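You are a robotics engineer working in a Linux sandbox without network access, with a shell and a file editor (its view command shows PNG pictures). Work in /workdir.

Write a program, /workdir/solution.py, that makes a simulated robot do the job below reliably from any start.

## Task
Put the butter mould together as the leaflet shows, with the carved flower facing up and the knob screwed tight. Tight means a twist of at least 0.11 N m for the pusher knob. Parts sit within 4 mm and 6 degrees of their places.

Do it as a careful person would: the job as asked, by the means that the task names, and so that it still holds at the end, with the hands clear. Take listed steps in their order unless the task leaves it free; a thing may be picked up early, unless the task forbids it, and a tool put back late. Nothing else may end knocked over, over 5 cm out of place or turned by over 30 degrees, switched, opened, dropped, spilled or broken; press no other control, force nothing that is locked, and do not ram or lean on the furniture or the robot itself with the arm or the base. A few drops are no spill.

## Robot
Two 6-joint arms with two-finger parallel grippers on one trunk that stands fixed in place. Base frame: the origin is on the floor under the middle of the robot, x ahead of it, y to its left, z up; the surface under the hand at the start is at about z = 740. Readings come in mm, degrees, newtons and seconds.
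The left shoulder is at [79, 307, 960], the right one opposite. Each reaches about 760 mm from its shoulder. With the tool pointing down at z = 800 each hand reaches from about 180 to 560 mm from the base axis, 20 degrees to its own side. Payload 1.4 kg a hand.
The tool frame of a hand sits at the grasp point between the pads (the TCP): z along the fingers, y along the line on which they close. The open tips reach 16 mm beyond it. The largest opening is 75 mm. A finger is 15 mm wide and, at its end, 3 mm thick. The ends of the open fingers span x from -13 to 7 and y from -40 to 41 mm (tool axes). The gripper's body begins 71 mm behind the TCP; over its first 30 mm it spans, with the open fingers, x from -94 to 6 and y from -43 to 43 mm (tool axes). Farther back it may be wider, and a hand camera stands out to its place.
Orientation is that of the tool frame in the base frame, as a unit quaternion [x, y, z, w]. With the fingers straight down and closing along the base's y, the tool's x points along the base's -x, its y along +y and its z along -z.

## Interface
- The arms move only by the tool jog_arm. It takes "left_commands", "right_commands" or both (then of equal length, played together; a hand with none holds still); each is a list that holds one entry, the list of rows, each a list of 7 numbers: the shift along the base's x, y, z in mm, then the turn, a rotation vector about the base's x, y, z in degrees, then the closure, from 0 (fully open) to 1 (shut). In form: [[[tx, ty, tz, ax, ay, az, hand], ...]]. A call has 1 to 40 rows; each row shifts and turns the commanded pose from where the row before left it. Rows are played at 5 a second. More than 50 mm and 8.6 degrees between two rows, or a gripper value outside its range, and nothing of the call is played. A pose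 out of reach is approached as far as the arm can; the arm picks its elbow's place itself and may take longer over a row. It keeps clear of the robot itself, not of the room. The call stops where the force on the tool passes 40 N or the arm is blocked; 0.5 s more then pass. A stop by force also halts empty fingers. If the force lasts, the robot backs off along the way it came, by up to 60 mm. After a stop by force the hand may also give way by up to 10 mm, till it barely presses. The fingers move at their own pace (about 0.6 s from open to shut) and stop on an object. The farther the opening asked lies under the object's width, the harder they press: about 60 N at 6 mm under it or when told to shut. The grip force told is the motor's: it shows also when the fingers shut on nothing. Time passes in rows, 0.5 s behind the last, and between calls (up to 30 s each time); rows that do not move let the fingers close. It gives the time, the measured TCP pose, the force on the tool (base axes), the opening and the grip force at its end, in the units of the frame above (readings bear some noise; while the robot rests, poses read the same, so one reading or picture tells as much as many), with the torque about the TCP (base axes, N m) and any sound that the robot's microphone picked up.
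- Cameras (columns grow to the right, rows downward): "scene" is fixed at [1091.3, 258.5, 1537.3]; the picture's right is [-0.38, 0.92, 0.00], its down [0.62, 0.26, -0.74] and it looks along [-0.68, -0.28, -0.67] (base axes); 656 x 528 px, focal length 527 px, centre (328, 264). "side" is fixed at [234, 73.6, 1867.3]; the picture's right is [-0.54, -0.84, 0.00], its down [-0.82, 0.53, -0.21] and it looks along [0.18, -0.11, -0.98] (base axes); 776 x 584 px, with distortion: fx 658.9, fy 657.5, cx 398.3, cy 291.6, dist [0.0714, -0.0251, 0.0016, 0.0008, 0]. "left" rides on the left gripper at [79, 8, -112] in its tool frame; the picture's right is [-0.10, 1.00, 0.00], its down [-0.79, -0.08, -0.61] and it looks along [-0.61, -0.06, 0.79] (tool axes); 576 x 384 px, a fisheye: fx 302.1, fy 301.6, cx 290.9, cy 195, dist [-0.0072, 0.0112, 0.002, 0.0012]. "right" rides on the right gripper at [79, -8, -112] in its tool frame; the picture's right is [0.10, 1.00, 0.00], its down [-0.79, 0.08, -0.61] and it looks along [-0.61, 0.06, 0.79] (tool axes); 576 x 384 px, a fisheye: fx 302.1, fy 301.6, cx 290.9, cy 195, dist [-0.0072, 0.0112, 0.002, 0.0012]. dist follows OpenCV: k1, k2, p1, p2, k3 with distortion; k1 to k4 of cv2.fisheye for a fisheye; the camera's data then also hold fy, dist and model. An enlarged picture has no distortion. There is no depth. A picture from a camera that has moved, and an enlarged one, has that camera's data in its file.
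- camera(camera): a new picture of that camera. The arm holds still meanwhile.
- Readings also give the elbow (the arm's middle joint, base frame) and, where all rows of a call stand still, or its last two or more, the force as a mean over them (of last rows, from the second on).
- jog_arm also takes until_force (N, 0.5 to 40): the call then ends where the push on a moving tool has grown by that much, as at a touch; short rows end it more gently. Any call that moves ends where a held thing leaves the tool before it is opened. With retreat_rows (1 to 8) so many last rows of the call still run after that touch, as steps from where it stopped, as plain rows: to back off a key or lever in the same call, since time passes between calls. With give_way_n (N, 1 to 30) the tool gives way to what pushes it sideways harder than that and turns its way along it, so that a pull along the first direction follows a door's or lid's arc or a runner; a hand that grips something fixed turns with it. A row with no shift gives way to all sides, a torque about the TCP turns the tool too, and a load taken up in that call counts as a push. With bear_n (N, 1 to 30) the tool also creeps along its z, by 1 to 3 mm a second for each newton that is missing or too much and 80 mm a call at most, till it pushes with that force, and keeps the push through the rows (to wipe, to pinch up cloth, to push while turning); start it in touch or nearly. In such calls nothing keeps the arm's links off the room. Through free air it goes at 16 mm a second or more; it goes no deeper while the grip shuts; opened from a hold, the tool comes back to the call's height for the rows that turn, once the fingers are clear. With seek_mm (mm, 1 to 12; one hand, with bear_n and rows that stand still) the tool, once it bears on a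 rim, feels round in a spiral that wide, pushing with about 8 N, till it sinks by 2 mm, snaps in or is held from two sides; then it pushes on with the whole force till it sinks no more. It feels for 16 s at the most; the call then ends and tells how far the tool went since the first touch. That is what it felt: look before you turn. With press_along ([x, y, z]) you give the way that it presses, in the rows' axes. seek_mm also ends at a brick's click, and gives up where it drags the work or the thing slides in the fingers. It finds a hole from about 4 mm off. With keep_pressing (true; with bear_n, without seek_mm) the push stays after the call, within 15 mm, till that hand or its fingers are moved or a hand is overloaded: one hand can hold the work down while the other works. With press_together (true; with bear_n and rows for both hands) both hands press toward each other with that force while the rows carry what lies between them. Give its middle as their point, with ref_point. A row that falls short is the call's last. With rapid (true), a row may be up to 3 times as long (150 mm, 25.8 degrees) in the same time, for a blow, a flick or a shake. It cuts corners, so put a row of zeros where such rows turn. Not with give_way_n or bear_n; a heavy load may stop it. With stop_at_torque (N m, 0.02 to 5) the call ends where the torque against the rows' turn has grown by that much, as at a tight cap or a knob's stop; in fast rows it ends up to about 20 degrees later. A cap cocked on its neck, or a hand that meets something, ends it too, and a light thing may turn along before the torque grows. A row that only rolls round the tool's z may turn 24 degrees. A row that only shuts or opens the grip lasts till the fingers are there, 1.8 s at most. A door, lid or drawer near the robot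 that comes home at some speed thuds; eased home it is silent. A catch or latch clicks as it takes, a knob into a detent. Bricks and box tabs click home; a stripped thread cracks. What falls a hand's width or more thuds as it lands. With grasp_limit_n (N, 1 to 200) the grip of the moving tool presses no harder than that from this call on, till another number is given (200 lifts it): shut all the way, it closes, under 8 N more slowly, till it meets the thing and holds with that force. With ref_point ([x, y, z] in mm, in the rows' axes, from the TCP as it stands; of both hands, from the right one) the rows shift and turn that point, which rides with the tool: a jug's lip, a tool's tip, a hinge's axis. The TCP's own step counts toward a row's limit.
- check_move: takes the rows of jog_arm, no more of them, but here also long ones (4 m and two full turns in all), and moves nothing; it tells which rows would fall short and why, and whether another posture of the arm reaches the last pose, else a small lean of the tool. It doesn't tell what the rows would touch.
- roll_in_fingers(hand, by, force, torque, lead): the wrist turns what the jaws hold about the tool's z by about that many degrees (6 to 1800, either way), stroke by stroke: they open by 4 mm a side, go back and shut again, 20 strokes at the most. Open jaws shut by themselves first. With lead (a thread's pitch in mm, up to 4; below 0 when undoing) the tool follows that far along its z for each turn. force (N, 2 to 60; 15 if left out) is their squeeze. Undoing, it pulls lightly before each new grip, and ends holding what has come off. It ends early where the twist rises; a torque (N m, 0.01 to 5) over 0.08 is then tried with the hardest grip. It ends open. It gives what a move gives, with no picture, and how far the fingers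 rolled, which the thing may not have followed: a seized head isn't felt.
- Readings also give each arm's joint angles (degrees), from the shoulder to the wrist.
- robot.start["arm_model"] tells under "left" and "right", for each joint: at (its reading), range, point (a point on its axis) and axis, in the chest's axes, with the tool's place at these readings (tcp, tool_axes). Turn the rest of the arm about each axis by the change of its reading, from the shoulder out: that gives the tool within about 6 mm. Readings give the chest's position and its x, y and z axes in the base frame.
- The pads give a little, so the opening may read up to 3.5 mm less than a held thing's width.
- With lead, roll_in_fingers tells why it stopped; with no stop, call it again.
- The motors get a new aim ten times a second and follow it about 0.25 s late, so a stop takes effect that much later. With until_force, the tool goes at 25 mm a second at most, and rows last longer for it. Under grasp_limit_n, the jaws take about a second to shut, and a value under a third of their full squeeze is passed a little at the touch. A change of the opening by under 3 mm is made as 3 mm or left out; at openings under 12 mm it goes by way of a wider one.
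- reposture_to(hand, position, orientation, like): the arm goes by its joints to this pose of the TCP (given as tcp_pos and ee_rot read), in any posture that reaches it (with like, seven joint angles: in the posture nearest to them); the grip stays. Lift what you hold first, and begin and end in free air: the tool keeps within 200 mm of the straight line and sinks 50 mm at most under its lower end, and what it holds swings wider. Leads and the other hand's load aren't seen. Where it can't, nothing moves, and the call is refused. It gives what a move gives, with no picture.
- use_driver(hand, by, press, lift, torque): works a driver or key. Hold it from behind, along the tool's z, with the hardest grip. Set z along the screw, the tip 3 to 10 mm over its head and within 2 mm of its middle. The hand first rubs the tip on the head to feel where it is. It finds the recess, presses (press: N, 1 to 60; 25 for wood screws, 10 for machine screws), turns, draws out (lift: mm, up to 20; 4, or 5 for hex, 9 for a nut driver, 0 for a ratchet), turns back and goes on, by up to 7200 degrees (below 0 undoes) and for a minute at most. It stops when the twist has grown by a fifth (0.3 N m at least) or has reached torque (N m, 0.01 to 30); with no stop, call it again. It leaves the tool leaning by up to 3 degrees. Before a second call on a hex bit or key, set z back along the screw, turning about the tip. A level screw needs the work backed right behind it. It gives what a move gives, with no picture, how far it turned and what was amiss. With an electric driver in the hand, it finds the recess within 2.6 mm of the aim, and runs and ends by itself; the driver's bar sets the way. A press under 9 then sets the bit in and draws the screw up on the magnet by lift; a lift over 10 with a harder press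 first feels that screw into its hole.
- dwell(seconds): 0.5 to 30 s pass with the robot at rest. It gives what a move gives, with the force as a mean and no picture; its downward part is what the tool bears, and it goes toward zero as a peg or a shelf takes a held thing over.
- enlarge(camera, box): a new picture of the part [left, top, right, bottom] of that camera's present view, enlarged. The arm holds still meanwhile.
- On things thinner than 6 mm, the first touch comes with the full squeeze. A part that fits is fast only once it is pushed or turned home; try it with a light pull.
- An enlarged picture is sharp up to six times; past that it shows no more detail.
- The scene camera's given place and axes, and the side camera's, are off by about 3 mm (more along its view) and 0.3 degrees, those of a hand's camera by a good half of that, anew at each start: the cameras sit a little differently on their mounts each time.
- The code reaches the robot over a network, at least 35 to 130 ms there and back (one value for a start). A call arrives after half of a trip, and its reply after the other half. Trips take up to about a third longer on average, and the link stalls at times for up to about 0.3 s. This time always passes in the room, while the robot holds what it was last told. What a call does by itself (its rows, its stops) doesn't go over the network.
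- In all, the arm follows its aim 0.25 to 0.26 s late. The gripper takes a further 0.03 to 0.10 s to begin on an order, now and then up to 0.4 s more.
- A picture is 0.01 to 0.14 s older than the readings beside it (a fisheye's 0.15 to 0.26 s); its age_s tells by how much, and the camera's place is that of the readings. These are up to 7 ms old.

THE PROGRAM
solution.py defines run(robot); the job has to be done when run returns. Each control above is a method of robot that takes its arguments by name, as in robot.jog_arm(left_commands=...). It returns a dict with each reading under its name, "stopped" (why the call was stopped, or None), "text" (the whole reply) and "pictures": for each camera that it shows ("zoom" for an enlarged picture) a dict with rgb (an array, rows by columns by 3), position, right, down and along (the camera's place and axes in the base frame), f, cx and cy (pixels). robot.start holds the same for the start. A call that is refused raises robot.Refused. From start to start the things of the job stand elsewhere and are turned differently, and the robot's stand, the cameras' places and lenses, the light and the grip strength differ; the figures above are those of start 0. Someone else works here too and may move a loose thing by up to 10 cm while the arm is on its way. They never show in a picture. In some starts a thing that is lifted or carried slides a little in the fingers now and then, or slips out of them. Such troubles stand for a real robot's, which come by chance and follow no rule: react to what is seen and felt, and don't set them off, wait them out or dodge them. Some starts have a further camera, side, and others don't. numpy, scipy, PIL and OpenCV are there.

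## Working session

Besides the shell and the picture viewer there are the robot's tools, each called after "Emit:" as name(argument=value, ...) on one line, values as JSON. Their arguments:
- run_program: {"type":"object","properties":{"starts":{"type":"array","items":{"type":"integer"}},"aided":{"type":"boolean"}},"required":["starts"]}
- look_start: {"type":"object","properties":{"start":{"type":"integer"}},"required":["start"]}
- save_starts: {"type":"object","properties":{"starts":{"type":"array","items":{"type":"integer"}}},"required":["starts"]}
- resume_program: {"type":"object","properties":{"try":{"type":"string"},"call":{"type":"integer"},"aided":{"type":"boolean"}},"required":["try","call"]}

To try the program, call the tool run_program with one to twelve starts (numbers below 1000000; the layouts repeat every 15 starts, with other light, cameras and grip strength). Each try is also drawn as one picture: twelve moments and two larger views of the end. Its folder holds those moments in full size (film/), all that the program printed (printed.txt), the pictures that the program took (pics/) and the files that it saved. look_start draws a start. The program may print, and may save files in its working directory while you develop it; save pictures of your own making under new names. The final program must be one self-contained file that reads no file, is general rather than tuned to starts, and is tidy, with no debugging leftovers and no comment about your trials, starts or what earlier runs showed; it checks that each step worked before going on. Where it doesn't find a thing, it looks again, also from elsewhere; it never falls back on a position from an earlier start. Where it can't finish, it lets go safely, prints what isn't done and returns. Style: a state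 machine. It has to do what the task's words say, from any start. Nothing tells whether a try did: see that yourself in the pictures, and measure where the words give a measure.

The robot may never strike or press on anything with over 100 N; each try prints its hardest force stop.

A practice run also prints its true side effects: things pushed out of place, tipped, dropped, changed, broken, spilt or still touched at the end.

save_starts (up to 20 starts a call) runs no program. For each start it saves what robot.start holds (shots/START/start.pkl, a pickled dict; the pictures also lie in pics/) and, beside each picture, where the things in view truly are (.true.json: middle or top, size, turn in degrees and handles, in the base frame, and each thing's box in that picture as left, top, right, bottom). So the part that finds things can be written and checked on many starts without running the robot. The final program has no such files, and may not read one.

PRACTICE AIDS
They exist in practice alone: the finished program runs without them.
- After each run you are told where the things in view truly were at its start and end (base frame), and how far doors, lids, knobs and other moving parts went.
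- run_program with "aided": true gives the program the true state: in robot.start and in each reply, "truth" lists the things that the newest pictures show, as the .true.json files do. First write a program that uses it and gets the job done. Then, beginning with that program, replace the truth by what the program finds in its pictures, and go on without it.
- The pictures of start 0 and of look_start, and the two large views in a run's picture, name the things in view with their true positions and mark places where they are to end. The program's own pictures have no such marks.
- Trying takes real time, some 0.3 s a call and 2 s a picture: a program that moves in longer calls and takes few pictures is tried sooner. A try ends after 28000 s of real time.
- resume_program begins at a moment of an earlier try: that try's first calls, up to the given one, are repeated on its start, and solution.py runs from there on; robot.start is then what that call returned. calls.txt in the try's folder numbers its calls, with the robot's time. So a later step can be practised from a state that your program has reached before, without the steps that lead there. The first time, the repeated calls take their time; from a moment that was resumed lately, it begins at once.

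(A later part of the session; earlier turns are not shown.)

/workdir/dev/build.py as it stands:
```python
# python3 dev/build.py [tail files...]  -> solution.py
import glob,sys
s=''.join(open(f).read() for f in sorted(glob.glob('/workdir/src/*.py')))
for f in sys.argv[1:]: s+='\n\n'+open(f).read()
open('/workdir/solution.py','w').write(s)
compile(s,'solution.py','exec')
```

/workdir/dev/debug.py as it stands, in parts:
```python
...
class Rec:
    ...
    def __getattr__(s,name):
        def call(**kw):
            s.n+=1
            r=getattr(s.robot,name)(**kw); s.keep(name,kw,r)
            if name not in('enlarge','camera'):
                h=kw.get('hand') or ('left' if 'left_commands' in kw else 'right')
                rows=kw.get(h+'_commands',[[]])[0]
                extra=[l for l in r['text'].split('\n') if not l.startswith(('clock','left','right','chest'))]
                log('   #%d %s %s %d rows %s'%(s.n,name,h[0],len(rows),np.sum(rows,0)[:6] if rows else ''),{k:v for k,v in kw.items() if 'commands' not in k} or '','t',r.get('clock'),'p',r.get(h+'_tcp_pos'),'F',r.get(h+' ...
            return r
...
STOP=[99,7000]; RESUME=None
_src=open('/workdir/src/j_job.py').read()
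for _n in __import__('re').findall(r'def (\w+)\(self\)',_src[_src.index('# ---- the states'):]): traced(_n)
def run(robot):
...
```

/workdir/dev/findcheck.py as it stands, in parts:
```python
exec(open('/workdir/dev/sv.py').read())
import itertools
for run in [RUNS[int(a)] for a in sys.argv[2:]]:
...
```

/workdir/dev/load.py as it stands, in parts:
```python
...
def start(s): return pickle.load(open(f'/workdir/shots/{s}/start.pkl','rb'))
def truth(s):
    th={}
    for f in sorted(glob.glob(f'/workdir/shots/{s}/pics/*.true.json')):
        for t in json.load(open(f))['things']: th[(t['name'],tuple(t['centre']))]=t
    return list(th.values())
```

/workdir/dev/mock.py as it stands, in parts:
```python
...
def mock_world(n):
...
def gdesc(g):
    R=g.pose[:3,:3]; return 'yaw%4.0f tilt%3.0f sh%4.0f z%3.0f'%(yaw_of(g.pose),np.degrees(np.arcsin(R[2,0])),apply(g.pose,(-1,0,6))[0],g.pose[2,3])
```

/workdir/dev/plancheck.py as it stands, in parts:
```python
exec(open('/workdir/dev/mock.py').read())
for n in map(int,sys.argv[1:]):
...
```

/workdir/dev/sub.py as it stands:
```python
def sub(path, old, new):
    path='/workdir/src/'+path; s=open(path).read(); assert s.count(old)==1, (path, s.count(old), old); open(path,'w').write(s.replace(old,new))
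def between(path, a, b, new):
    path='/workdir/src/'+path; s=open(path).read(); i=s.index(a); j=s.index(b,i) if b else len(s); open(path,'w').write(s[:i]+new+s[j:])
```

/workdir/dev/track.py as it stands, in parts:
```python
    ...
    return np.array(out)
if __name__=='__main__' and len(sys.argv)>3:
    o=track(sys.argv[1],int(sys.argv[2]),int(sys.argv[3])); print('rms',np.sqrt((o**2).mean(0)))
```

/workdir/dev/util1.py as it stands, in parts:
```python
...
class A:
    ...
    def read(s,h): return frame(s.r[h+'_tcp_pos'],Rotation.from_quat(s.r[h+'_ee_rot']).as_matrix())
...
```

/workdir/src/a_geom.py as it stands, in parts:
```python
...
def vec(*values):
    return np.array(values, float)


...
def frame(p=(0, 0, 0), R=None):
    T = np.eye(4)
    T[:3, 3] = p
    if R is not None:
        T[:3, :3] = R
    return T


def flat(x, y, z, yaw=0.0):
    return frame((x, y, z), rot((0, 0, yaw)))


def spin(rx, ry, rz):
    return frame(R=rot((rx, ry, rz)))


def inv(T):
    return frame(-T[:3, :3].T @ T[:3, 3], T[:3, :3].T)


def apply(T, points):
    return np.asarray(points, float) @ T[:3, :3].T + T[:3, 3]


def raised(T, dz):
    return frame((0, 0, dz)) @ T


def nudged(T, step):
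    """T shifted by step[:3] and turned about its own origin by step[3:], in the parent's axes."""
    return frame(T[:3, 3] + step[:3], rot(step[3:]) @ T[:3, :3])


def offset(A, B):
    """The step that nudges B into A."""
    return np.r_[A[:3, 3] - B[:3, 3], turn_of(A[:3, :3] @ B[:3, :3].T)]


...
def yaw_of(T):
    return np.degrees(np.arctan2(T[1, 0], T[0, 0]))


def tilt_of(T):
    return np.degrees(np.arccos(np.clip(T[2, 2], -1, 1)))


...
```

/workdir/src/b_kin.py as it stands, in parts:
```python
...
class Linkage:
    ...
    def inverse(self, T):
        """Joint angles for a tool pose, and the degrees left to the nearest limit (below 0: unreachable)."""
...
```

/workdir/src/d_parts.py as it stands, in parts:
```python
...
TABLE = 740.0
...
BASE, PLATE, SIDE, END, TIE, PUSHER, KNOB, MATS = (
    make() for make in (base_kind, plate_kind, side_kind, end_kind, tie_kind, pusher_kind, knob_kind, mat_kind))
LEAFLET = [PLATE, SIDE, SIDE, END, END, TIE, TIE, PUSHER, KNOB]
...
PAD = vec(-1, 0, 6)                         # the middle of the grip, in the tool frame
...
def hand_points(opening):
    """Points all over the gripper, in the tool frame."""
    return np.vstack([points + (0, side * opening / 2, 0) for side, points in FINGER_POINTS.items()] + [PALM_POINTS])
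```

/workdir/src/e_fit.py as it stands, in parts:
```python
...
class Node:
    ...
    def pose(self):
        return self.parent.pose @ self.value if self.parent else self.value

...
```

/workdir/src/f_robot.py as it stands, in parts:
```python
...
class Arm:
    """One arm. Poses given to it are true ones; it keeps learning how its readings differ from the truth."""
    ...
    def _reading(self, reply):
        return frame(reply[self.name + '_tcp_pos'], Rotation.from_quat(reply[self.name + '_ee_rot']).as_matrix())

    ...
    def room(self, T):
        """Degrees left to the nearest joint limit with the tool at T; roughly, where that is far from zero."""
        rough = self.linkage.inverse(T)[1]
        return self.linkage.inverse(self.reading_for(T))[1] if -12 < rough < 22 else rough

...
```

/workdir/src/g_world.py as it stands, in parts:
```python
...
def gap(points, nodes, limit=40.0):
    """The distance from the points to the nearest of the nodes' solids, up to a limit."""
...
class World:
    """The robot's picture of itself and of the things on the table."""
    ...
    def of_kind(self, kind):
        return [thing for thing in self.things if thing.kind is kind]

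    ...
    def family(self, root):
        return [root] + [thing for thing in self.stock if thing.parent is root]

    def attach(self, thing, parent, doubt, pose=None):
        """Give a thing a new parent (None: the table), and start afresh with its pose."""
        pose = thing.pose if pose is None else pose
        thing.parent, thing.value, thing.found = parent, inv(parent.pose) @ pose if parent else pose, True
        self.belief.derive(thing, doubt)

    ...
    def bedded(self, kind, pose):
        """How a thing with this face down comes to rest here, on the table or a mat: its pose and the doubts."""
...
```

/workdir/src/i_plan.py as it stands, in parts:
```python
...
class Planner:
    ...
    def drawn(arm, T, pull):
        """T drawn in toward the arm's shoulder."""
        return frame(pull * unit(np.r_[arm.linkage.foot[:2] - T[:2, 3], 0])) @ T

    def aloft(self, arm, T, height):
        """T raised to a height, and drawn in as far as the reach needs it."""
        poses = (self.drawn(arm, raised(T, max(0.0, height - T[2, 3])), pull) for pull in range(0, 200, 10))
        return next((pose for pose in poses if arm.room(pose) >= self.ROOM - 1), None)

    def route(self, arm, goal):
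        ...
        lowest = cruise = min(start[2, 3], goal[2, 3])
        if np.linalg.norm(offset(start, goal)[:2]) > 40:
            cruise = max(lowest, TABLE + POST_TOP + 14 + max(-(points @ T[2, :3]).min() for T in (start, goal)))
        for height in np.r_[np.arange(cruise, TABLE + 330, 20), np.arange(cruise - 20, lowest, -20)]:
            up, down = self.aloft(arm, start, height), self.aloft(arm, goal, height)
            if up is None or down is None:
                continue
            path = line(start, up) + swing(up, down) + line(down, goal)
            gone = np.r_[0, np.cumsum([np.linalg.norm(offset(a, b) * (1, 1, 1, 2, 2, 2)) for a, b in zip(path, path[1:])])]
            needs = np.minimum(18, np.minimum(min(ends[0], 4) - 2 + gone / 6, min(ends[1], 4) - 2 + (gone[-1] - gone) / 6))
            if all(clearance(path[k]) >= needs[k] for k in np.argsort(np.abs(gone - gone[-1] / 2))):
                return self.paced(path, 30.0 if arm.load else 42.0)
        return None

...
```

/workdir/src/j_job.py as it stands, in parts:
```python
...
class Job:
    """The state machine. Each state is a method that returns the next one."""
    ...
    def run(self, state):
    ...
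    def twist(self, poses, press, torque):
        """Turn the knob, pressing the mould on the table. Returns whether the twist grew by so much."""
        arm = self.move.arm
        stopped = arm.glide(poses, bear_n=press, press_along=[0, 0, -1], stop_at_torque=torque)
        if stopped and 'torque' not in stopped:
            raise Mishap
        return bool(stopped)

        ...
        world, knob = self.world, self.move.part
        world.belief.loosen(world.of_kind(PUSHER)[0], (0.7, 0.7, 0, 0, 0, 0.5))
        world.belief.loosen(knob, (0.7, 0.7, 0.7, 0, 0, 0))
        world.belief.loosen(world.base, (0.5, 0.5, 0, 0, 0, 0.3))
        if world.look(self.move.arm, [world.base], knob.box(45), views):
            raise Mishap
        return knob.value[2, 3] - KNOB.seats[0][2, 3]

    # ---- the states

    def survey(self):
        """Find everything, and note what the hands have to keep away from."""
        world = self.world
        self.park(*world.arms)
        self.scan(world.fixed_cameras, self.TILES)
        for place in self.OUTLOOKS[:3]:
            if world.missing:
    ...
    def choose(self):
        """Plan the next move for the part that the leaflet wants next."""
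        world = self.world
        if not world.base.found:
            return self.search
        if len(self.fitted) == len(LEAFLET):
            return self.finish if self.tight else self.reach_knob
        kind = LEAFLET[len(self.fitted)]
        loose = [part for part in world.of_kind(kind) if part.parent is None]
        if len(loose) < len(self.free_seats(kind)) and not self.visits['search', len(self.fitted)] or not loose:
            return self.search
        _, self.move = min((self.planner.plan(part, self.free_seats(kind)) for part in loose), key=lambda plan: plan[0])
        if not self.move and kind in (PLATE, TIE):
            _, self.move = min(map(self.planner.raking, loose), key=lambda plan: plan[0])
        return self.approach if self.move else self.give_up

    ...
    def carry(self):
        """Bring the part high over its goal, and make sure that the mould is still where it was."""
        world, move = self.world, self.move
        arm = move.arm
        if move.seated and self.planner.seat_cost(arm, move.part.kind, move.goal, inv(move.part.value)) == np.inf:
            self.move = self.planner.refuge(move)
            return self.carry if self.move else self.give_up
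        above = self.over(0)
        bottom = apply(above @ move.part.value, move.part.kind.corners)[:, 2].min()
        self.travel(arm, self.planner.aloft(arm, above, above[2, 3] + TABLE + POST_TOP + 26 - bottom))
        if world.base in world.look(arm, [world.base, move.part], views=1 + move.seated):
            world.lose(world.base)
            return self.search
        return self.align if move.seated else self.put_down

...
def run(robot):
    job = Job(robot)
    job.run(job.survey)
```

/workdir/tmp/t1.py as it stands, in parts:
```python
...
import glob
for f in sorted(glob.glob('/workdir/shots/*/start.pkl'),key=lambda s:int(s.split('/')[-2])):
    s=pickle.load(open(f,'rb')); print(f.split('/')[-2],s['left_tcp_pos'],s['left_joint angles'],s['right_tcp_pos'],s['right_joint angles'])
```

```bash
cd /workdir; cp -r src bak/src_019; cat > tmp/e.py <<'E'
exec(open('/workdir/dev/sub.py').read())
sub('i_plan.py','''        """T raised to a height, and drawn in as far as the reach needs it."""
        poses = (self.drawn(arm, raised(T, max(0.0, height - T[2, 3])), pull) for pull in range(0, 200, 10))
        return next((pose for pose in poses if arm.room(pose) >= self.ROOM - 1), None)
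''','''        """T raised to a height, and drawn in or out as far as the reach needs it."""
        if height <= T[2, 3]:
            return T
        poses = (self.drawn(arm, raised(T, height - T[2, 3]), pull) for pull in (*range(0, 200, 10), -10, -20, -40, -60))
        return next((pose for pose in poses if arm.room(pose) >= self.ROOM - 1), None)
''')
sub('i_plan.py','offset(a, b) * (1, 1, 1, 2, 2, 2)','offset(a, b) * (1, 1, 0.1, 2, 2, 2)')
E
python3 tmp/e.py
cat > dev/dry.py <<'E'
# dry run of the state machine on a kinematic stand-in with perfect eyes: python3 dev/dry.py MODE seed0 count [-v]
exec(open('/workdir/dev/mock.py').read())
import copy,traceback
V='-v' in sys.argv
class Dry:
    class Refused(Exception): pass
    def __init__(s,n,rng,mode):
        s.start=start(n); s.rng=rng; s.mode=mode; s.n=0; s.notes=[]; s.clock=0
        w=mock_world(n%15 if len(truth(n%15))>=len(truth(n)) else n); s.true=w
        s.things=w.things; s.held={}; s.pose={a.name:a.read for a in w.arms}; s.width={a.name:75.0 for a in w.arms}; s.arms={a.name:a for a in w.arms}
        s.shove_at=rng.integers(3,60) if 'm' in mode else -1; s.worst=99
    def shove(s):
        job=s.job; m=job.move
        loose=[t for t in s.things if t.kind is not MATS and t.parent is None and t not in s.held.values() and (t.kind is not BASE or 'b' in s.mode)]
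        t=min(loose,key=lambda t:np.linalg.norm(t.pose[:3,3]-m.part.pose[:3,3])) if m and s.rng.random()<0.8 else s.rng.choice(loose)
        if 'b' in s.mode: t=s.true.base
        for _ in range(50):
            a=s.rng.uniform(0,6.28); d=s.rng.uniform(40,100)
            T=s.true.bedded(t.kind,flat(*(t.pose[:2,3]+d*vec(np.cos(a),np.sin(a))),TABLE,yaw_of(t.pose)+s.rng.uniform(-25,25)))[0]
            others=[o for o in s.things+s.true.fixtures if o not in s.true.family(t) and o.kind is not MATS] if 0 else [o for o in s.things if o not in s.true.family(t) and o.kind is not MATS]+s.true.fixtures
            if gap(apply(T,t.kind.points),others,12)>10 and tilt_of(T)<1 and max(np.linalg.norm(T[:2,3]-a.linkage.foot[:2]) for a in s.arms.values())>0 and min(np.linalg.norm(T[:2,3]-a.linkage.foot[:2]) for a in s.arms.values())<max(560,min(np.linalg.norm(t.pose[:2,3]-a.linkage.foot[:2]) for a in s.arms.values())):
                t.value=T; s.notes.append('shoved %s to %s'%(t.kind.name,np.r_[T[:2,3],yaw_of(T)].round())); return
    def jog_arm(s,**kw):
        s.n+=1; name='left' if 'left_commands' in kw else 'right'; arm=s.arms[name]; stopped=None; T=s.pose[name]; job=s.job
        if s.shove_at>=0 and s.n>=s.shove_at and len(kw[name+'_commands'][0])>14 and not s.held: s.shove_at=-1; s.shove()
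        for row in kw[name+'_commands'][0]:
            assert np.linalg.norm(row[:3])<=50 and np.linalg.norm(row[3:6])<=8.6,row
            s.clock+=0.2; last=s.pose[name]
            T=nudged(T,np.array(row[:6]))
            if arm.linkage.inverse(T)[1]>-0.3: s.pose[name]=T
            else: s.notes.append('short@%s'%job.state)
            P=s.pose[name]; want=75*(1-row[6]); h=s.held.get(name)
            if h is None and want<s.width[name]:
                for t in s.things:
                    if t.kind in LEAFLET and gap(apply(P,[PAD,PAD+(0,0,6)]),[t],3)<1 and (t.parent is None or t.kind is KNOB or job.move.part.kind is t.kind) and want<job.move.grip.width:
                        h=s.held[name]=t; s.hold=inv(P)@t.pose; s.was=t.parent; t.parent=None
                        if job.move.grip.askew and job.state=='grasp': s.hold=inv(job.move.grip.pose) if np.linalg.norm(offset(s.hold,inv(job.move.grip.taking))[3:])<20 else inv(job.move.grip.pose)@spin(0,0,180)
                        s.gw=job.move.grip.width
            if h is not None:
                h.value=P@s.hold
                if want>s.gw:
                    del s.held[name]
                    if np.linalg.norm((h.pose[:3,3]-s.true.base.pose[:3,3])[:2])<100 and h.pose[2,3]>TABLE+15:
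                        h.value=inv(s.true.base.pose)@h.pose; h.parent=s.true.base
                        h.value[2,3]=h.kind.seats[0][2,3]+(h.kind is KNOB)*max(0,7-1.25*s.__dict__.get('spun',0)/360)
                    else: h.value=s.true.bedded(h.kind,flat(*h.pose[:3,3],yaw_of(h.pose)))[0]
                    h=None
                elif 'stop_at_torque' in kw:
                    s.spun=s.__dict__.get('spun',0)-row[5]
                    if s.spun>5.6*360: stopped='torque'; break
                elif 'd' in s.mode and job.state=='carry' and s.rng.random()<0.012:
                    del s.held[name]; T0=flat(*(h.pose[:2,3]+s.rng.normal(0,15,2)),TABLE,yaw_of(h.pose)+s.rng.normal(0,10))
                    if gap(apply(T0,h.kind.points),[o for o in s.things if o is not h and o.kind is not MATS]+s.true.fixtures,5)>2:
                        h.value=s.true.bedded(h.kind,T0)[0]; s.notes.append('dropped %s at %s'%(h.kind.name,h.pose[:2,3].round())); h=None; stopped='left the tool'; s.width[name]=0; break
                    s.held[name]=h
            s.width[name]=s.gw if h is not None else want
            if job.state=='rake' and row is kw[name+'_commands'][0][0] and not job.__dict__.get('raked'):
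                t=min((t for t in s.things if t.kind is job.move.part.kind),key=lambda t:np.linalg.norm(t.pose[:2,3]-P[:2,3])); t.value=s.true.bedded(t.kind,flat(*job.move.goal[:3,3],yaw_of(job.move.goal)))[0]; job.raked=1
            if job.state not in('rake',) and np.abs(row[:6]).max()>0:
                pts=apply(P,hand_points(s.width[name])); others=[o for o in s.things+s.true.fixtures if o is not h]
                g=gap(pts,others,3)
                if h is not None and job.state in('carry','search','put_down') : g=min(g,gap(apply(h.pose,h.kind.points),[o for o in others if getattr(o,'kind',0) is not MATS],3))
                if g<0: s.notes.append('HIT%.0f@%s/%d'%(g,job.state,len(job.fitted)))
        r={'stopped':stopped,'text':''}
        for a in s.pose:
            r.update({a+'_tcp_pos':s.pose[a][:3,3].tolist(),a+'_ee_rot':Rotation.from_matrix(s.pose[a][:3,:3]).as_quat().tolist(),a+'_width':s.width[a],a+'_force':[0,0,0]})
        return r
def set_pose(thing,T):
    T=min((T@spin(0,0,y) for y in np.arange(0,360,thing.kind.period or 360)),key=lambda T:np.linalg.norm(offset(T,thing.pose)[3:]))
    if not thing.kind.period: T=frame(T[:3,3],thing.pose[:3,:3])
    thing.value=inv(thing.parent.pose)@T if thing.parent else T
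def look(self,arm,things,points=None,views=1):
    unseen=[]
    for thing in things:
        for k,m in enumerate(self.family(thing)):
            t=min((t for t in self.robot.things if t.kind is m.kind),key=lambda t:np.linalg.norm(t.pose[:3,3]-m.pose[:3,3]))
            if np.linalg.norm(t.pose[:3,3]-m.pose[:3,3])<25: set_pose(m,t.pose)
            elif k==0: unseen.append(thing); break
    return unseen
World.look=look
def scan(self,cameras,tiles):
    w=self.world; self.raked=0
    for thing in w.missing:
        for t in w.robot.things:
            if t.kind is thing.kind and t.parent is None and t not in w.robot.held.values() and all(np.linalg.norm(o.pose[:3,3]-t.pose[:3,3])>5 for o in w.of_kind(t.kind)) and any((t.pose[:2,3]>a).all() and (t.pose[:2,3]<b).all() for a,b in tiles):
                w.attach(thing,None,w.RESTING,t.pose); break
Job.scan=scan
Arm.FRICTION=np.zeros(6)
def traced(name):
    f=getattr(Job,name)
    def g(self):
        self.state=name; m=self.move
        if V: print('==',name,len(self.fitted),(m.part.kind.name,m.arm.name,gdesc(m.grip),m.seated,m.part.pose[:3,3].round()) if m and name=='approach' else '',self.world.robot.notes[-1:])
        if name in('rake','put_down','search'): self.world.robot.notes.append(name+str(len(self.fitted)))
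        try: return f(self)
        except Mishap:
            self.world.robot.notes.append('MISHAP:%s/%d'%('>'.join(fr.name for fr in traceback.extract_tb(sys.exc_info()[2])[1:-1]),len(self.fitted))); raise
    g.__name__=name; setattr(Job,name,g)
_src=open('/workdir/src/j_job.py').read()
for _n in __import__('re').findall(r'def (\w+)\(self\)',_src[_src.index('# ---- the states'):]): traced(_n)
if __name__=='__main__':
    saved=sorted(int(f.split('/')[-2]) for f in glob.glob('/workdir/shots/*/start.pkl'))
    mode,a,b=sys.argv[1],int(sys.argv[2]),int(sys.argv[3])
    for seed in range(a,a+b):
        n=saved[seed%len(saved)]; robot=Dry(n,np.random.default_rng(seed),mode); t0=time.time()
        job=robot.job=Job(robot); print('seed',seed,'start',n,'layout',n%15,end=' ')
        try: job.run(job.survey)
        except Exception: traceback.print_exc()
        notes=[k if c==1 else '%s*%d'%(k,c) for k,c in ((k,len(list(g))) for k,g in __import__('itertools').groupby(robot.notes))]
        print('     %ds'%(time.time()-t0),' '.join(notes),flush=True)
E
timeout 500 python3 dev/dry.py - 0 3
```

```text
seed 0 start 0 layout 0 Done.
     26s put_down1 put_down2
seed 1 start 1 layout 1 Done.
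     24s put_down2 rake6 search6
seed 2 start 2 layout 2 Done.
     28s put_down2
```

```bash
cd /workdir; export OMP_NUM_THREADS=1 OPENBLAS_NUM_THREADS=1; (timeout 570 python3 dev/dry.py m 3 16 > tmp/dry_a.txt 2>&1 &); timeout 570 python3 dev/dry.py md 19 16 > tmp/dry_b.txt 2>&1; cat tmp/dry_a.txt tmp/dry_b.txt | cut -c1-400
```

```text
seed 3 start 3 layout 3 Done.
     34s put_down1 put_down2 shoved side board to [257.  68. 103.] search2 put_down2 rake6 search6
seed 4 start 4 layout 4 Done.
     26s shoved end board to [ 328. -460.   -6.] search4
seed 5 start 5 layout 5 Done.
     38s put_down2 shoved knob to [ 469. -493. -159.] search8
seed 6 start 6 layout 6 Done.
     26s put_down1 shoved side board to [541. 259.  19.] search2 put_down2 put_down6 put_down8
seed 7 start 7 layout 7 Done.
     22s shoved pusher to [ 415. -609.   75.] search7
seed 8 start 8 layout 8 Done.
     26s put_down1 put_down2 shoved end board to [ 445. -522.   -8.] search4
seed 9 start 9 layout 9 Done.
     23s shoved end board to [ 457. -312.    5.] search3
seed 10 start 10 layout 10 Done.
     28s shoved tie bar to [ 563. -545.   65.] search5 put_down6 put_down8
seed 11 start 11 layout 11 Done.
     23s shoved side board to [451. 275. 159.] search1 put_down2
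seed 12 start 12 layout 12 Done.
     27s put_down2 shoved end board to [ 422. -321.   -4.] search3 put_down6
seed 13 start 13 layout 13 Done.
     33s put_down1 put_down2 shoved knob to [ 601. -440. -173.] search8
seed 14 start 14 layout 14 Done.
     31s put_down0 shoved flower plate to [238. -26.  41.] search0 put_down2 rake6 search6 put_down6
seed 15 start 15 layout 0 Done.
     24s short@survey*7 put_down1 put_down2 shoved knob to [ 513. -484.   51.] search8
seed 16 start 16 layout 1 Done.
     23s put_down2 shoved side board to [331. 114.  96.] search2 rake6 search6
seed 17 start 17 layout 2 Done.
     28s short@survey*10 put_down2 shoved end board to [ 461. -451.   -6.] search4
seed 19 start 19 layout 4 Done.
     25s shoved tie bar to [ 541. -470.   77.] search6
seed 20 start 20 layout 5 Done.
     42s short@survey*22 dropped side board at [471. 202.] MISHAP:carry>travel/1 search1 put_down2 shoved end board to [ 507. -340.    8.] search4 dropped knob at [ 531. -469.] MISHAP:carry>travel/8 search8 dropped knob at [ 556. -483.] MISHAP:carry>travel/8 search8
seed 21 start 21 layout 6 Done.
     32s dropped side board at [518. 162.] MISHAP:carry>travel/1 search1 put_down1 shoved side board to [ 264.  -31. -164.] search1 put_down2 dropped tie bar at [ 607. -190.] MISHAP:carry>travel/6 search6 put_down6 put_down8
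seed 22 start 22 layout 7 Done.
     21s short@approach*16 shoved tie bar to [ 554. -372.   67.] search6
seed 23 start 23 layout 8 Done.
     28s short@survey*11 shoved side board to [ 400.  162. -179.] search1 put_down1 put_down2
seed 24 start 24 layout 9 Done.
     21s shoved end board to [ 482. -526.    5.] search4
seed 25 start 25 layout 10 Done.
     24s short@survey*18 dropped flower plate at [489.  32.] MISHAP:carry>travel/0 search0 shoved side board to [487. 307. 149.] search2 put_down8
seed 26 start 26 layout 11 Done.
     23s short@survey*7 dropped side board at [342.  79.] MISHAP:carry>travel/2 search2 shoved end board to [ 371. -388.   18.] search4
seed 27 start 27 layout 12 Done.
     27s shoved flower plate to [480.  -4. -27.] search0 put_down2 dropped tie bar at [ 581. -310.] MISHAP:carry>travel/5 search5 put_down6 dropped knob at [ 522. -280.] MISHAP:carry>travel/8 search8
seed 28 start 28 layout 13 Done.
     38s put_down1 put_down2 shoved pusher to [ 428. -547. -135.] search7 dropped knob at [ 569. -521.] MISHAP:carry>travel/8 search8 dropped knob at [ 548. -394.] MISHAP:carry>travel/8 search8
seed 29 start 29 layout 14 Done.
     32s put_down0 put_down2 shoved tie bar to [ 711. -270. -108.] search6 rake6 search6 dropped tie bar at [ 626. -106.] MISHAP:carry>travel/6 search6
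seed 30 start 100 layout 10 Done.
     22s short@survey*18 shoved side board to [582. 150. -14.] search1 put_down8
seed 31 start 777 layout 12 Done.
     23s put_down2 shoved side board to [216.  14.  99.] search2 put_down6 dropped knob at [ 592. -360.] MISHAP:carry>travel/8 search8
seed 32 start 1001 layout 11 Done.
     22s short@survey*7 dropped side board at [277.  92.] MISHAP:carry>travel/2 search2 shoved end board to [ 369. -394.  -19.] search4
seed 33 start 20002 layout 7 Done.
     21s short@survey*16 shoved tie bar to [ 559. -368.   97.] search6
seed 34 start 300003 layout 3 Done.
     34s short@survey*6 shoved side board to [493. 282. -58.] search1 put_down1 put_down2 dropped end board at [ 468. -259.] MISHAP:carry>travel/4 search4 rake6 search6
```

```bash
cd /workdir; python3 - <<'E'
s=open('dev/dry.py').read()
s=s.replace("s.pose={a.name:a.read for a in w.arms}","s.pose={a.name:a._reading(s.start) for a in w.arms}")
open('dev/dry.py','w').write(s)
E
python3 dev/build.py dev/debug.py
```

```text
(no output)
```

Emit:
run_program(starts=[42,43,40,41], aided=true)

```text
start 42: the program ran to its end; ended at 816 s after 361 calls; force stops 0; side effects: none; picture: runs/020_start42/film.png
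truly, at the start (base frame, mm): butter mould base middle [334.0, -175.0, 790.0], turned -29.0 degrees; carved flower plate middle [470.0, 35.0, 758.0], turned -12.0 degrees; grooved side board middle [485.0, 200.0, 779.0], turned 177.0 degrees; end board middle [403.0, -368.0, 779.0], turned -86.0 degrees; tie bar middle [593.0, -335.0, 756.0], turned -56.0 degrees; grooved side board middle [580.0, 113.0, 779.0], turned -174.0 degrees; end board middle [408.0, -438.0, 779.0], turned -86.0 degrees; tie bar middle [597.0, -563.0, 756.0], turned 166.0 degrees; butter pusher middle [395.0, -511.0, 785.0], turned 161.0 degrees; pusher knob middle [610.0, -429.0, 767.0], turned -35.0 degrees; yellow t-shirt middle [571.0, 418.0, 772.0], its own corners (two of the hem, then the upper outer ends) [[575.0, 339.0, 741.0], [567.0, 411.0, 741.0], [669.0, 467.0, 741.0], [494.0, 363.0, 741.0]], the middle of its top edge [593.0, 502.0, 745.0], 21% lying open; mould parts board middle [520.0, 115.0, 744.0], turned -90.0 degrees; mould fittings board middle [500.0, -462.0, 750.0], turned -86.0 degrees
truly, at the end (base frame, mm): butter mould base middle [334.0, -175.0, 790.0], turned -29.0 degrees; carved flower plate middle [334.0, -174.0, 769.0], turned -29.0 degrees; grooved side board middle [352.0, -143.0, 790.0], turned 151.0 degrees; end board middle [390.0, -203.0, 790.0], turned -29.0 degrees; tie bar middle [264.0, -137.0, 827.0], turned -29.0 degrees; grooved side board middle [317.0, -207.0, 790.0], turned -29.0 degrees; end board middle [281.0, -144.0, 790.0], turned -29.0 degrees; tie bar middle [404.0, -213.0, 827.0], turned -29.0 degrees; butter pusher middle [334.0, -175.0, 814.0], turned -31.0 degrees; pusher knob middle [334.0, -175.0, 858.0], turned -6.0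 degrees; mould fittings board middle [500.0, -462.0, 750.0], turned -86.0 degrees
truly, parts that move: citrus press lever turns from 80 (shut) to 0 (open) degrees: 80 at the start, 80 to 80 on the way, 80 at the end; nut mill crank turns from 0 (shut) to 360 (open) degrees: -72000 at the start, -72000 to -72000 on the way, -72000 at the end
Done.

start 43: the program ran to its end; ended at 822 s after 342 calls; force stops 0; side effects: none; picture: runs/020_start43/film.png
truly, at the start (base frame, mm): butter mould base middle [307.0, -181.0, 790.0], turned 12.0 degrees; carved flower plate middle [413.0, 9.0, 758.0], turned 12.0 degrees; grooved side board middle [483.0, 197.0, 779.0], turned 179.0 degrees; end board middle [397.0, -370.0, 779.0], turned -89.0 degrees; tie bar middle [585.0, -168.0, 747.0], turned 47.0 degrees; grooved side board middle [548.0, 73.0, 779.0], turned -94.0 degrees; end board middle [398.0, -440.0, 779.0], turned -89.0 degrees; tie bar middle [522.0, -585.0, 756.0], turned -27.0 degrees; butter pusher middle [377.0, -564.0, 785.0], turned -148.0 degrees; pusher knob middle [600.0, -527.0, 767.0], turned 163.0 degrees; mould fittings board middle [489.0, -469.0, 750.0], turned -89.0 degrees; yellow t-shirt middle [571.0, 418.0, 772.0], its own corners (two of the hem, then the upper outer ends) [[575.0, 339.0, 741.0], [567.0, 411.0, 741.0], [669.0, 467.0, 741.0], [494.0, 363.0, 741.0]], the middle of its top edge [593.0, 502.0, 745.0], 21% lying open; mould parts board middle [521.0, 113.0, 744.0], turned -88.0 degrees
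truly, at the end (base frame, mm): butter mould base middle [306.0, -180.0, 790.0], turned 12.0 degrees; carved flower plate middle [306.0, -180.0, 769.0], turned 12.0 degrees; grooved side board middle [313.0, -216.0, 790.0], turned 12.0 degrees; end board middle [367.0, -168.0, 790.0], turned 11.0 degrees; tie bar middle [228.0, -197.0, 827.0], turned -168.0 degrees; grooved side board middle [299.0, -145.0, 790.0], turned -168.0 degrees; end board middle [245.0, -192.0, 790.0], turned 11.0 degrees; tie bar middle [384.0, -165.0, 827.0], turned 12.0 degrees; butter pusher middle [304.0, -181.0, 814.0], turned 10.0 degrees; pusher knob middle [304.0, -181.0, 858.0], turned -68.0 degrees; mould fittings board middle [489.0, -469.0, 750.0], turned -89.0 degrees
truly, parts that move: citrus press lever turns from 80 (shut) to 0 (open) degrees: 80 at the start, 80 to 80 on the way, 80 at the end; nut mill crank turns from 0 (shut) to 360 (open) degrees: -72000 at the start, -72000 to -72000 on the way, -72000 at the end
Done.

start 40: the program ran to its end; ended at 816 s after 340 calls; force stops 0; side effects: none; picture: runs/020_start40/film.png
truly, at the start (base frame, mm): butter mould base middle [351.0, -179.0, 790.0], turned 89.0 degrees; carved flower plate middle [497.0, 66.0, 758.0], turned -164.0 degrees; grooved side board middle [556.0, 246.0, 779.0], turned 159.0 degrees; end board middle [479.0, -360.0, 779.0], turned -92.0 degrees; tie bar middle [640.0, -315.0, 756.0], turned 152.0 degrees; grooved side board middle [533.0, 174.0, 779.0], turned -5.0 degrees; end board middle [477.0, -430.0, 779.0], turned -92.0 degrees; tie bar middle [564.0, -497.0, 756.0], turned -45.0 degrees; butter pusher middle [441.0, -533.0, 785.0], turned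 -54.0 degrees; pusher knob middle [661.0, -544.0, 767.0], turned -74.0 degrees; mould fittings board middle [565.0, -463.0, 750.0], turned -92.0 degrees; yellow t-shirt middle [621.0, 468.0, 772.0], its own corners (two of the hem, then the upper outer ends) [[625.0, 389.0, 741.0], [617.0, 461.0, 741.0], [719.0, 517.0, 741.0], [544.0, 413.0, 741.0]], the middle of its top edge [643.0, 552.0, 745.0], 21% lying open; mould parts board middle [567.0, 162.0, 744.0], turned -93.0 degrees
truly, at the end (base frame, mm): butter mould base middle [351.0, -179.0, 790.0], turned 89.0 degrees; carved flower plate middle [351.0, -180.0, 769.0], turned 89.0 degrees; grooved side board middle [387.0, -179.0, 790.0], turned 89.0 degrees; end board middle [353.0, -117.0, 790.0], turned -91.0 degrees; tie bar middle [350.0, -259.0, 827.0], turned 89.0 degrees; grooved side board middle [314.0, -178.0, 790.0], turned -91.0 degrees; end board middle [350.0, -240.0, 790.0], turned -91.0 degrees; tie bar middle [352.0, -100.0, 827.0], turned -91.0 degrees; butter pusher middle [350.0, -180.0, 814.0], turned -92.0 degrees; pusher knob middle [350.0, -180.0, 858.0], turned -108.0 degrees
truly, parts that move: citrus press lever turns from 80 (shut) to 0 (open) degrees: 80 at the start, 80 to 80 on the way, 80 at the end; nut mill crank turns from 0 (shut) to 360 (open) degrees: -72000 at the start, -72000 to -72000 on the way, -72000 at the end
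Done.

start 41: the program ran to its end; ended at 790 s after 343 calls; force stops 0; side effects: none; picture: runs/020_start41/film.png
truly, at the start (base frame, mm): butter mould base middle [311.0, -142.0, 790.0], turned 4.0 degrees; carved flower plate middle [409.0, 108.0, 758.0], turned 123.0 degrees; grooved side board middle [485.0, 300.0, 779.0], turned 177.0 degrees; end board middle [416.0, -277.0, 779.0], turned -91.0 degrees; tie bar middle [554.0, -128.0, 747.0], turned 108.0 degrees; grooved side board middle [590.0, 142.0, 779.0], turned -82.0 degrees; end board middle [415.0, -347.0, 779.0], turned -91.0 degrees; tie bar middle [483.0, -229.0, 756.0], turned 5.0 degrees; butter pusher middle [403.0, -486.0, 785.0], turned -140.0 degrees; pusher knob middle [528.0, -406.0, 767.0], turned 27.0 degrees; mould fittings board middle [505.0, -377.0, 750.0], turned -91.0 degrees; mould parts board middle [520.0, 215.0, 744.0], turned -90.0 degrees; yellow t-shirt middle [571.0, 518.0, 772.0], its own corners (two of the hem, then the upper outer ends) [[575.0, 439.0, 741.0], [567.0, 511.0, 741.0], [669.0, 567.0, 741.0], [494.0, 463.0, 741.0]], the middle of its top edge [593.0, 602.0, 745.0], 21% lying open
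truly, at the end (base frame, mm): butter mould base middle [311.0, -142.0, 790.0], turned 4.0 degrees; carved flower plate middle [311.0, -141.0, 769.0], turned -176.0 degrees; grooved side board middle [309.0, -106.0, 790.0], turned -176.0 degrees; end board middle [249.0, -145.0, 790.0], turned 3.0 degrees; tie bar middle [390.0, -137.0, 827.0], turned -177.0 degrees; grooved side board middle [313.0, -179.0, 790.0], turned 4.0 degrees; end board middle [372.0, -139.0, 790.0], turned 3.0 degrees; tie bar middle [231.0, -148.0, 827.0], turned 4.0 degrees; butter pusher middle [309.0, -142.0, 814.0], turned 2.0 degrees; pusher knob middle [309.0, -142.0, 858.0], turned 87.0 degrees
truly, parts that move: citrus press lever turns from 80 (shut) to 0 (open) degrees: 80 at the start, 80 to 80 on the way, 80 at the end
Done.
```

```bash
cd /workdir; python3 dev/brief.py 020; python3 dev/build.py; cp solution.py bak/clean_020.py; grep -n "torque" runs/020_start4[0-3]/log.txt | grep "0.25" | cut -c1-420
```

```text
## 020_start40 survey@0 found(many)miss[] 
  [8] flowe l yaw180 tilt-28 z21 seat: carry@17 align@21 insert@28 align@30 insert@33 
  [40] side  l yaw180 tilt-28 z47 seat: carry@50 align@53 insert@56 
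  [66] side  l yaw-0 tilt-42 z47 seat: carry@75 align@78 insert@90 
  [99] end b r yaw180 tilt-20 z53 seat: carry@109 align@113 insert@118 
  [127] end b r yaw180 tilt-20 z53 seat: carry@136 align@139 insert@146 
  [157] tie b r yaw180 tilt-42 z20 seat: carry@166 align@169 insert@174 
  [181] tie b r yaw180 tilt-47 z19 skew-15 seat: carry@190 align@193 insert@196 
  [203] pushe r yaw90 tilt-0 z48 seat: carry@212 align@215 insert@218 
  [225] knob r yaw165 tilt-47 z27 spot: carry@235 put_down@238 
  [244] knob r yaw-15 tilt-0 z27 seat: carry@253 align@256 thread@266 reach_knob@273 screw*9 tighten@331 finish@338
## 020_start41 survey@0 found(many)miss[] 
  [8] flowe l yaw-0 tilt-10 z21 seat: carry@17 align@20 insert@23 
  [30] side  l yaw-0 tilt-10 z47 seat: carry@39 align@43 insert@53 
  [62] side  l yaw180 tilt-0 z46 skew24 spot: carry@71 put_down@73 
  [79] side  r yaw180 tilt-0 z46 seat: carry@89 align@92 insert@97 
  [106] end b r yaw180 tilt-20 z53 seat: carry@116 align@119 insert@125 
  [138] end b r yaw180 tilt-20 z53 seat: carry@147 align@151 insert@160 
  [172] tie b r yaw180 tilt-0 z19 seat: carry@181 align@185 insert@189 
  [197] tie b r yaw180 tilt-20 z20 seat: carry@206 align@209 insert@216 
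  [223] pushe r yaw90 tilt-0 z48 seat: carry@232 align@235 insert@242 
  [249] knob r yaw-105 tilt-0 z27 seat: carry@258 align@262 thread@268 reach_knob@276 screw*9 tighten@334 finish@341
## 020_start42 survey@0 found(many)miss[] 
  [7] flowe r yaw-0 tilt-28 z21 seat: MISHAP:descend recover@12 search@13 found(flowe)miss[] 
  [16] flowe l yaw-0 tilt-28 z21 seat: carry@27 align@30 insert@33 
  [40] side  l yaw-0 tilt-28 z47 seat: carry@50 align@53 insert@58 
  [67] side  l yaw-0 tilt-35 z47 spot: carry@76 put_down@80 
  [87] side  r yaw180 tilt-0 z46 seat: carry@97 align@100 insert@110 
  [119] end b r yaw180 tilt-20 z53 seat: carry@128 align@131 insert@137 
  [148] end b r yaw180 tilt-20 z53 seat: carry@157 align@160 insert@171 
  [187] tie b r yaw180 tilt-20 z20 seat: carry@196 align@199 insert@204 
  [211] tie b r yaw-0 tilt-42 z20 skew30 seat: carry@220 align@223 insert@226 align@228 insert@238 
  [245] pushe r yaw-90 tilt-0 z48 seat: carry@254 align@257 insert@262 
  [270] knob r yaw-75 tilt20 z29 seat: carry@279 align@282 thread@287 reach_knob@294 screw*9 tighten@352 finish@359
## 020_start43 survey@0 found(many)miss[] 
  [8] flowe r yaw180 tilt-10 z21 seat: carry@17 align@20 insert@25 
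  [32] side  l yaw-0 tilt-0 z46 spot: carry@42 put_down@44 
  [50] side  r yaw180 tilt-0 z46 seat: carry@60 align@63 insert@68 
  [77] side  l yaw-0 tilt35 z48 spot: carry@87 put_down@89 
  [95] side  r yaw-0 tilt-0 z46 seat: carry@105 align@108 insert@113 
  [122] end b r yaw180 tilt-20 z53 seat: carry@131 align@134 insert@137 
  [150] end b r yaw180 tilt-20 z53 seat: carry@159 align@162 insert@165 
  [178] tie b r yaw-0 tilt-28 z20 seat: carry@187 align@190 insert@193 
  [200] tie b r yaw180 tilt10 z20 skew15 seat: carry@213 align@216 insert@221 
  [228] pushe r yaw90 tilt-0 z48 seat: carry@237 align@240 insert@243 
  [250] knob r yaw165 tilt-28 z28 seat: carry@259 align@262 thread@265 reach_knob@273 screw*9 tighten@333 finish@340
runs/020_start40/log.txt:551:   #333 jog_arm r 40 rows [  0.9   4.9  -0.1  -1.8  -1.7 -49.4] {'bear_n': 10, 'press_along': [0, 0, -1], 'stop_at_torque': 0.25} t 804.3 p [349.7, -184.8, 864.6] F [0.5, -0.3, 0.8] w 40.4 37.8 stopped in row 17 (right hand): the torque grew by the amount asked; the commanded pose is now the measured one stopped in row 17 (right hand): the torque grew by the amount asked; the commanded po
runs/020_start41/log.txt:559:   #336 jog_arm r 40 rows [ -0.2   1.7   0.6   1.3   2.3 -49.4] {'bear_n': 10, 'press_along': [0, 0, -1], 'stop_at_torque': 0.25} t 778.5 p [305.6, -136.5, 868.7] F [1.0, 1.8, 3.1] w 40.6 37.6 stopped in row 16 (right hand): the torque grew by the amount asked; the commanded pose is now the measured one stopped in row 16 (right hand): the torque grew by the amount asked; the commanded pos
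runs/020_start42/log.txt:584:   #354 jog_arm r 40 rows [  1.6   2.1   2.6   0.4   0.5 -49.5] {'bear_n': 10, 'press_along': [0, 0, -1], 'stop_at_torque': 0.25} t 805.5 p [330.6, -173.0, 865.0] F [-1.0, -0.6, 2.6] w 39.8 34.6 stopped in row 16 (right hand): the torque grew by the amount asked; the commanded pose is now the measured one stopped in row 16 (right hand): the torque grew by the amount asked; the commanded p
runs/020_start43/log.txt:542:   #335 jog_arm r 40 rows [ -2.4   3.    3.8   1.7   0.7 -49.4] {'bear_n': 10, 'press_along': [0, 0, -1], 'stop_at_torque': 0.25} t 811.4 p [301.4, -178.6, 865.4] F [-0.1, 0.2, 2.6] w 39.6 39.6 stopped in row 16 (right hand): the torque grew by the amount asked; the commanded pose is now the measured one stopped in row 16 (right hand): the torque grew by the amount asked; the commanded po
```

```bash
cd /workdir; sed -n 3,32p runs/020_start42/log.txt | cut -c1-230
```

```text
  FOUND [('base ', np.float64(0.74), [332.0, -173.0, 740.0]), ('mat', 0, [516.0, 115.0, 740.0]), ('mat', 0, [499.0, -459.0, 740.0]), ('flowe', np.float64(0.88), [468.0, 36.0, 749.0]), ('side ', np.float64(0.89), [482.0, 201.0, 749
== choose fitted=0 n=7 real=55 
== approach fitted=0 n=7 real=57 ('flower plate', 'right', 'yaw-0 tilt-28 sh0 z21 skew0', 'seat', array([  0.,   0., 180.]))
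   #8 jog_arm r 23 rows [ 306.2  576.1 -152.9   -3.4  -29.6   -7.1]  t 34.3 p [465.0, 38.9, 880.1] F [-4.8, -4.7, -0.2] w 71.0 0.0  
     @9 ri          flower 0.97/1 d [-0.6 -0.1  0.   0.  -0.  -0. ] err[-3.1  1.3  0.1] y0 t0/0 0.3s
== descend fitted=0 n=9 real=75 
   #10 jog_arm r 6 rows [ -1.5   2.1 -82.9   2.6  -0.4  -2.8]  t 36.4 p [464.6, 39.6, 797.7] F [-0.2, 1.0, 1.2] w 71.0 0.1  
     @11 ri          flower 0.22/-1 d [0. 0. 0. 0. 0. 0.] err[-68.1  25.3   0.1] y-1 t0/0 0.5s
     @12 ri+sc       flower 0.02/0 d [0. 0. 0. 0. 0. 0.] err[-68.1  25.3   0.1] y-1 t0/0 0.6s
MISHAP [('descend', 1918)]
== recover fitted=0 n=12 real=82 
   #13 jog_arm r 6 rows [ 0.   0.  42.4  0.1 -0.1  0. ]  t 39.4 p [463.8, 41.8, 838.0] F [-1.4, -1.4, -1.7] w 71.0 0.1  
== choose fitted=0 n=13 real=84 
== search fitted=0 n=13 real=84 
  FOUND [('flowe', np.float64(0.91), [531.0, 12.0, 749.0])] missing []
== choose fitted=0 n=16 real=94 
== approach fitted=0 n=16 real=95 ('flower plate', 'left', 'yaw-0 tilt-28 sh0 z21 skew0', 'seat', array([  0.,   0., 180.]))
   #17 jog_arm r 25 rows [-323.9 -579.3  162.8   12.9   16.7  -61.7]  t 48.3 p [138.8, -540.8, 1001.3] F [1.9, -3.0, 0.9] w 71.0 0.1  
   #18 jog_arm l 24 rows [ 390.2 -523.3 -121.6   11.7  -19.6  -83.7]  t 53.8 p [527.4, 15.7, 878.6] F [-0.8, 1.3, 0.7] w 71.0 0.0  
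     @19 le          flower 0.92/1 d [ 4.2 -2.   0.   0.   0.  -0.2] err[ 0.2 -0.5  0.1] y0 t0/0 0.3s
== descend fitted=0 n=19 real=113 
   #20 jog_arm l 7 rows [ 10.1   3.9 -93.7   2.6   2.7  -0.7]  t 56.1 p [537.8, 19.5, 786.0] F [-3.9, 2.0, 1.3] w 71.0 0.1  
     @21 le          flower 0.93/1 d [ 1.  -0.6 -0.  -0.  -0.  -0.1] err[ 1.2 -1.1  0.1] y0 t0/0 0.3s
   #22 jog_arm l 5 rows [ -0.8  -2.9 -23.   -0.3   0.   -0.5]  t 58.1 p [537.1, 16.1, 764.3] F [-0.4, 1.0, 1.5] w 71.0 0.1  
     @23 le          flower 0.92/0 d [-1.4 -2.6 -0.  -0.  -0.  -0.4] err[-0.2 -3.8  0. ] y-0 t0/0 0.2s
     @24 le+sc       flower 0.86/2 d [-0.3 -0.1  0.  -0.   0.  -0. ] err[ 0.9 -1.2  0.1] y0 t0/0 0.3s
== grasp fitted=0 n=24 real=124 
   #25 jog_arm l 4 rows [0. 0. 0. 0. 0. 0.] {'grasp_limit_n': 200} t 60.4 p [537.0, 16.2, 763.5] F [-0.9, 1.4, 2.2] w 52.3 58.8  
== lift fitted=0 n=25 real=127 
   #26 jog_arm l 5 rows [ 0.6 -0.2 27.5 -0.1 -0.1  0. ]  t 62.0 p [537.5, 16.0, 786.6] F [1.3, -0.9, -1.6] w 52.3 59.2  
```

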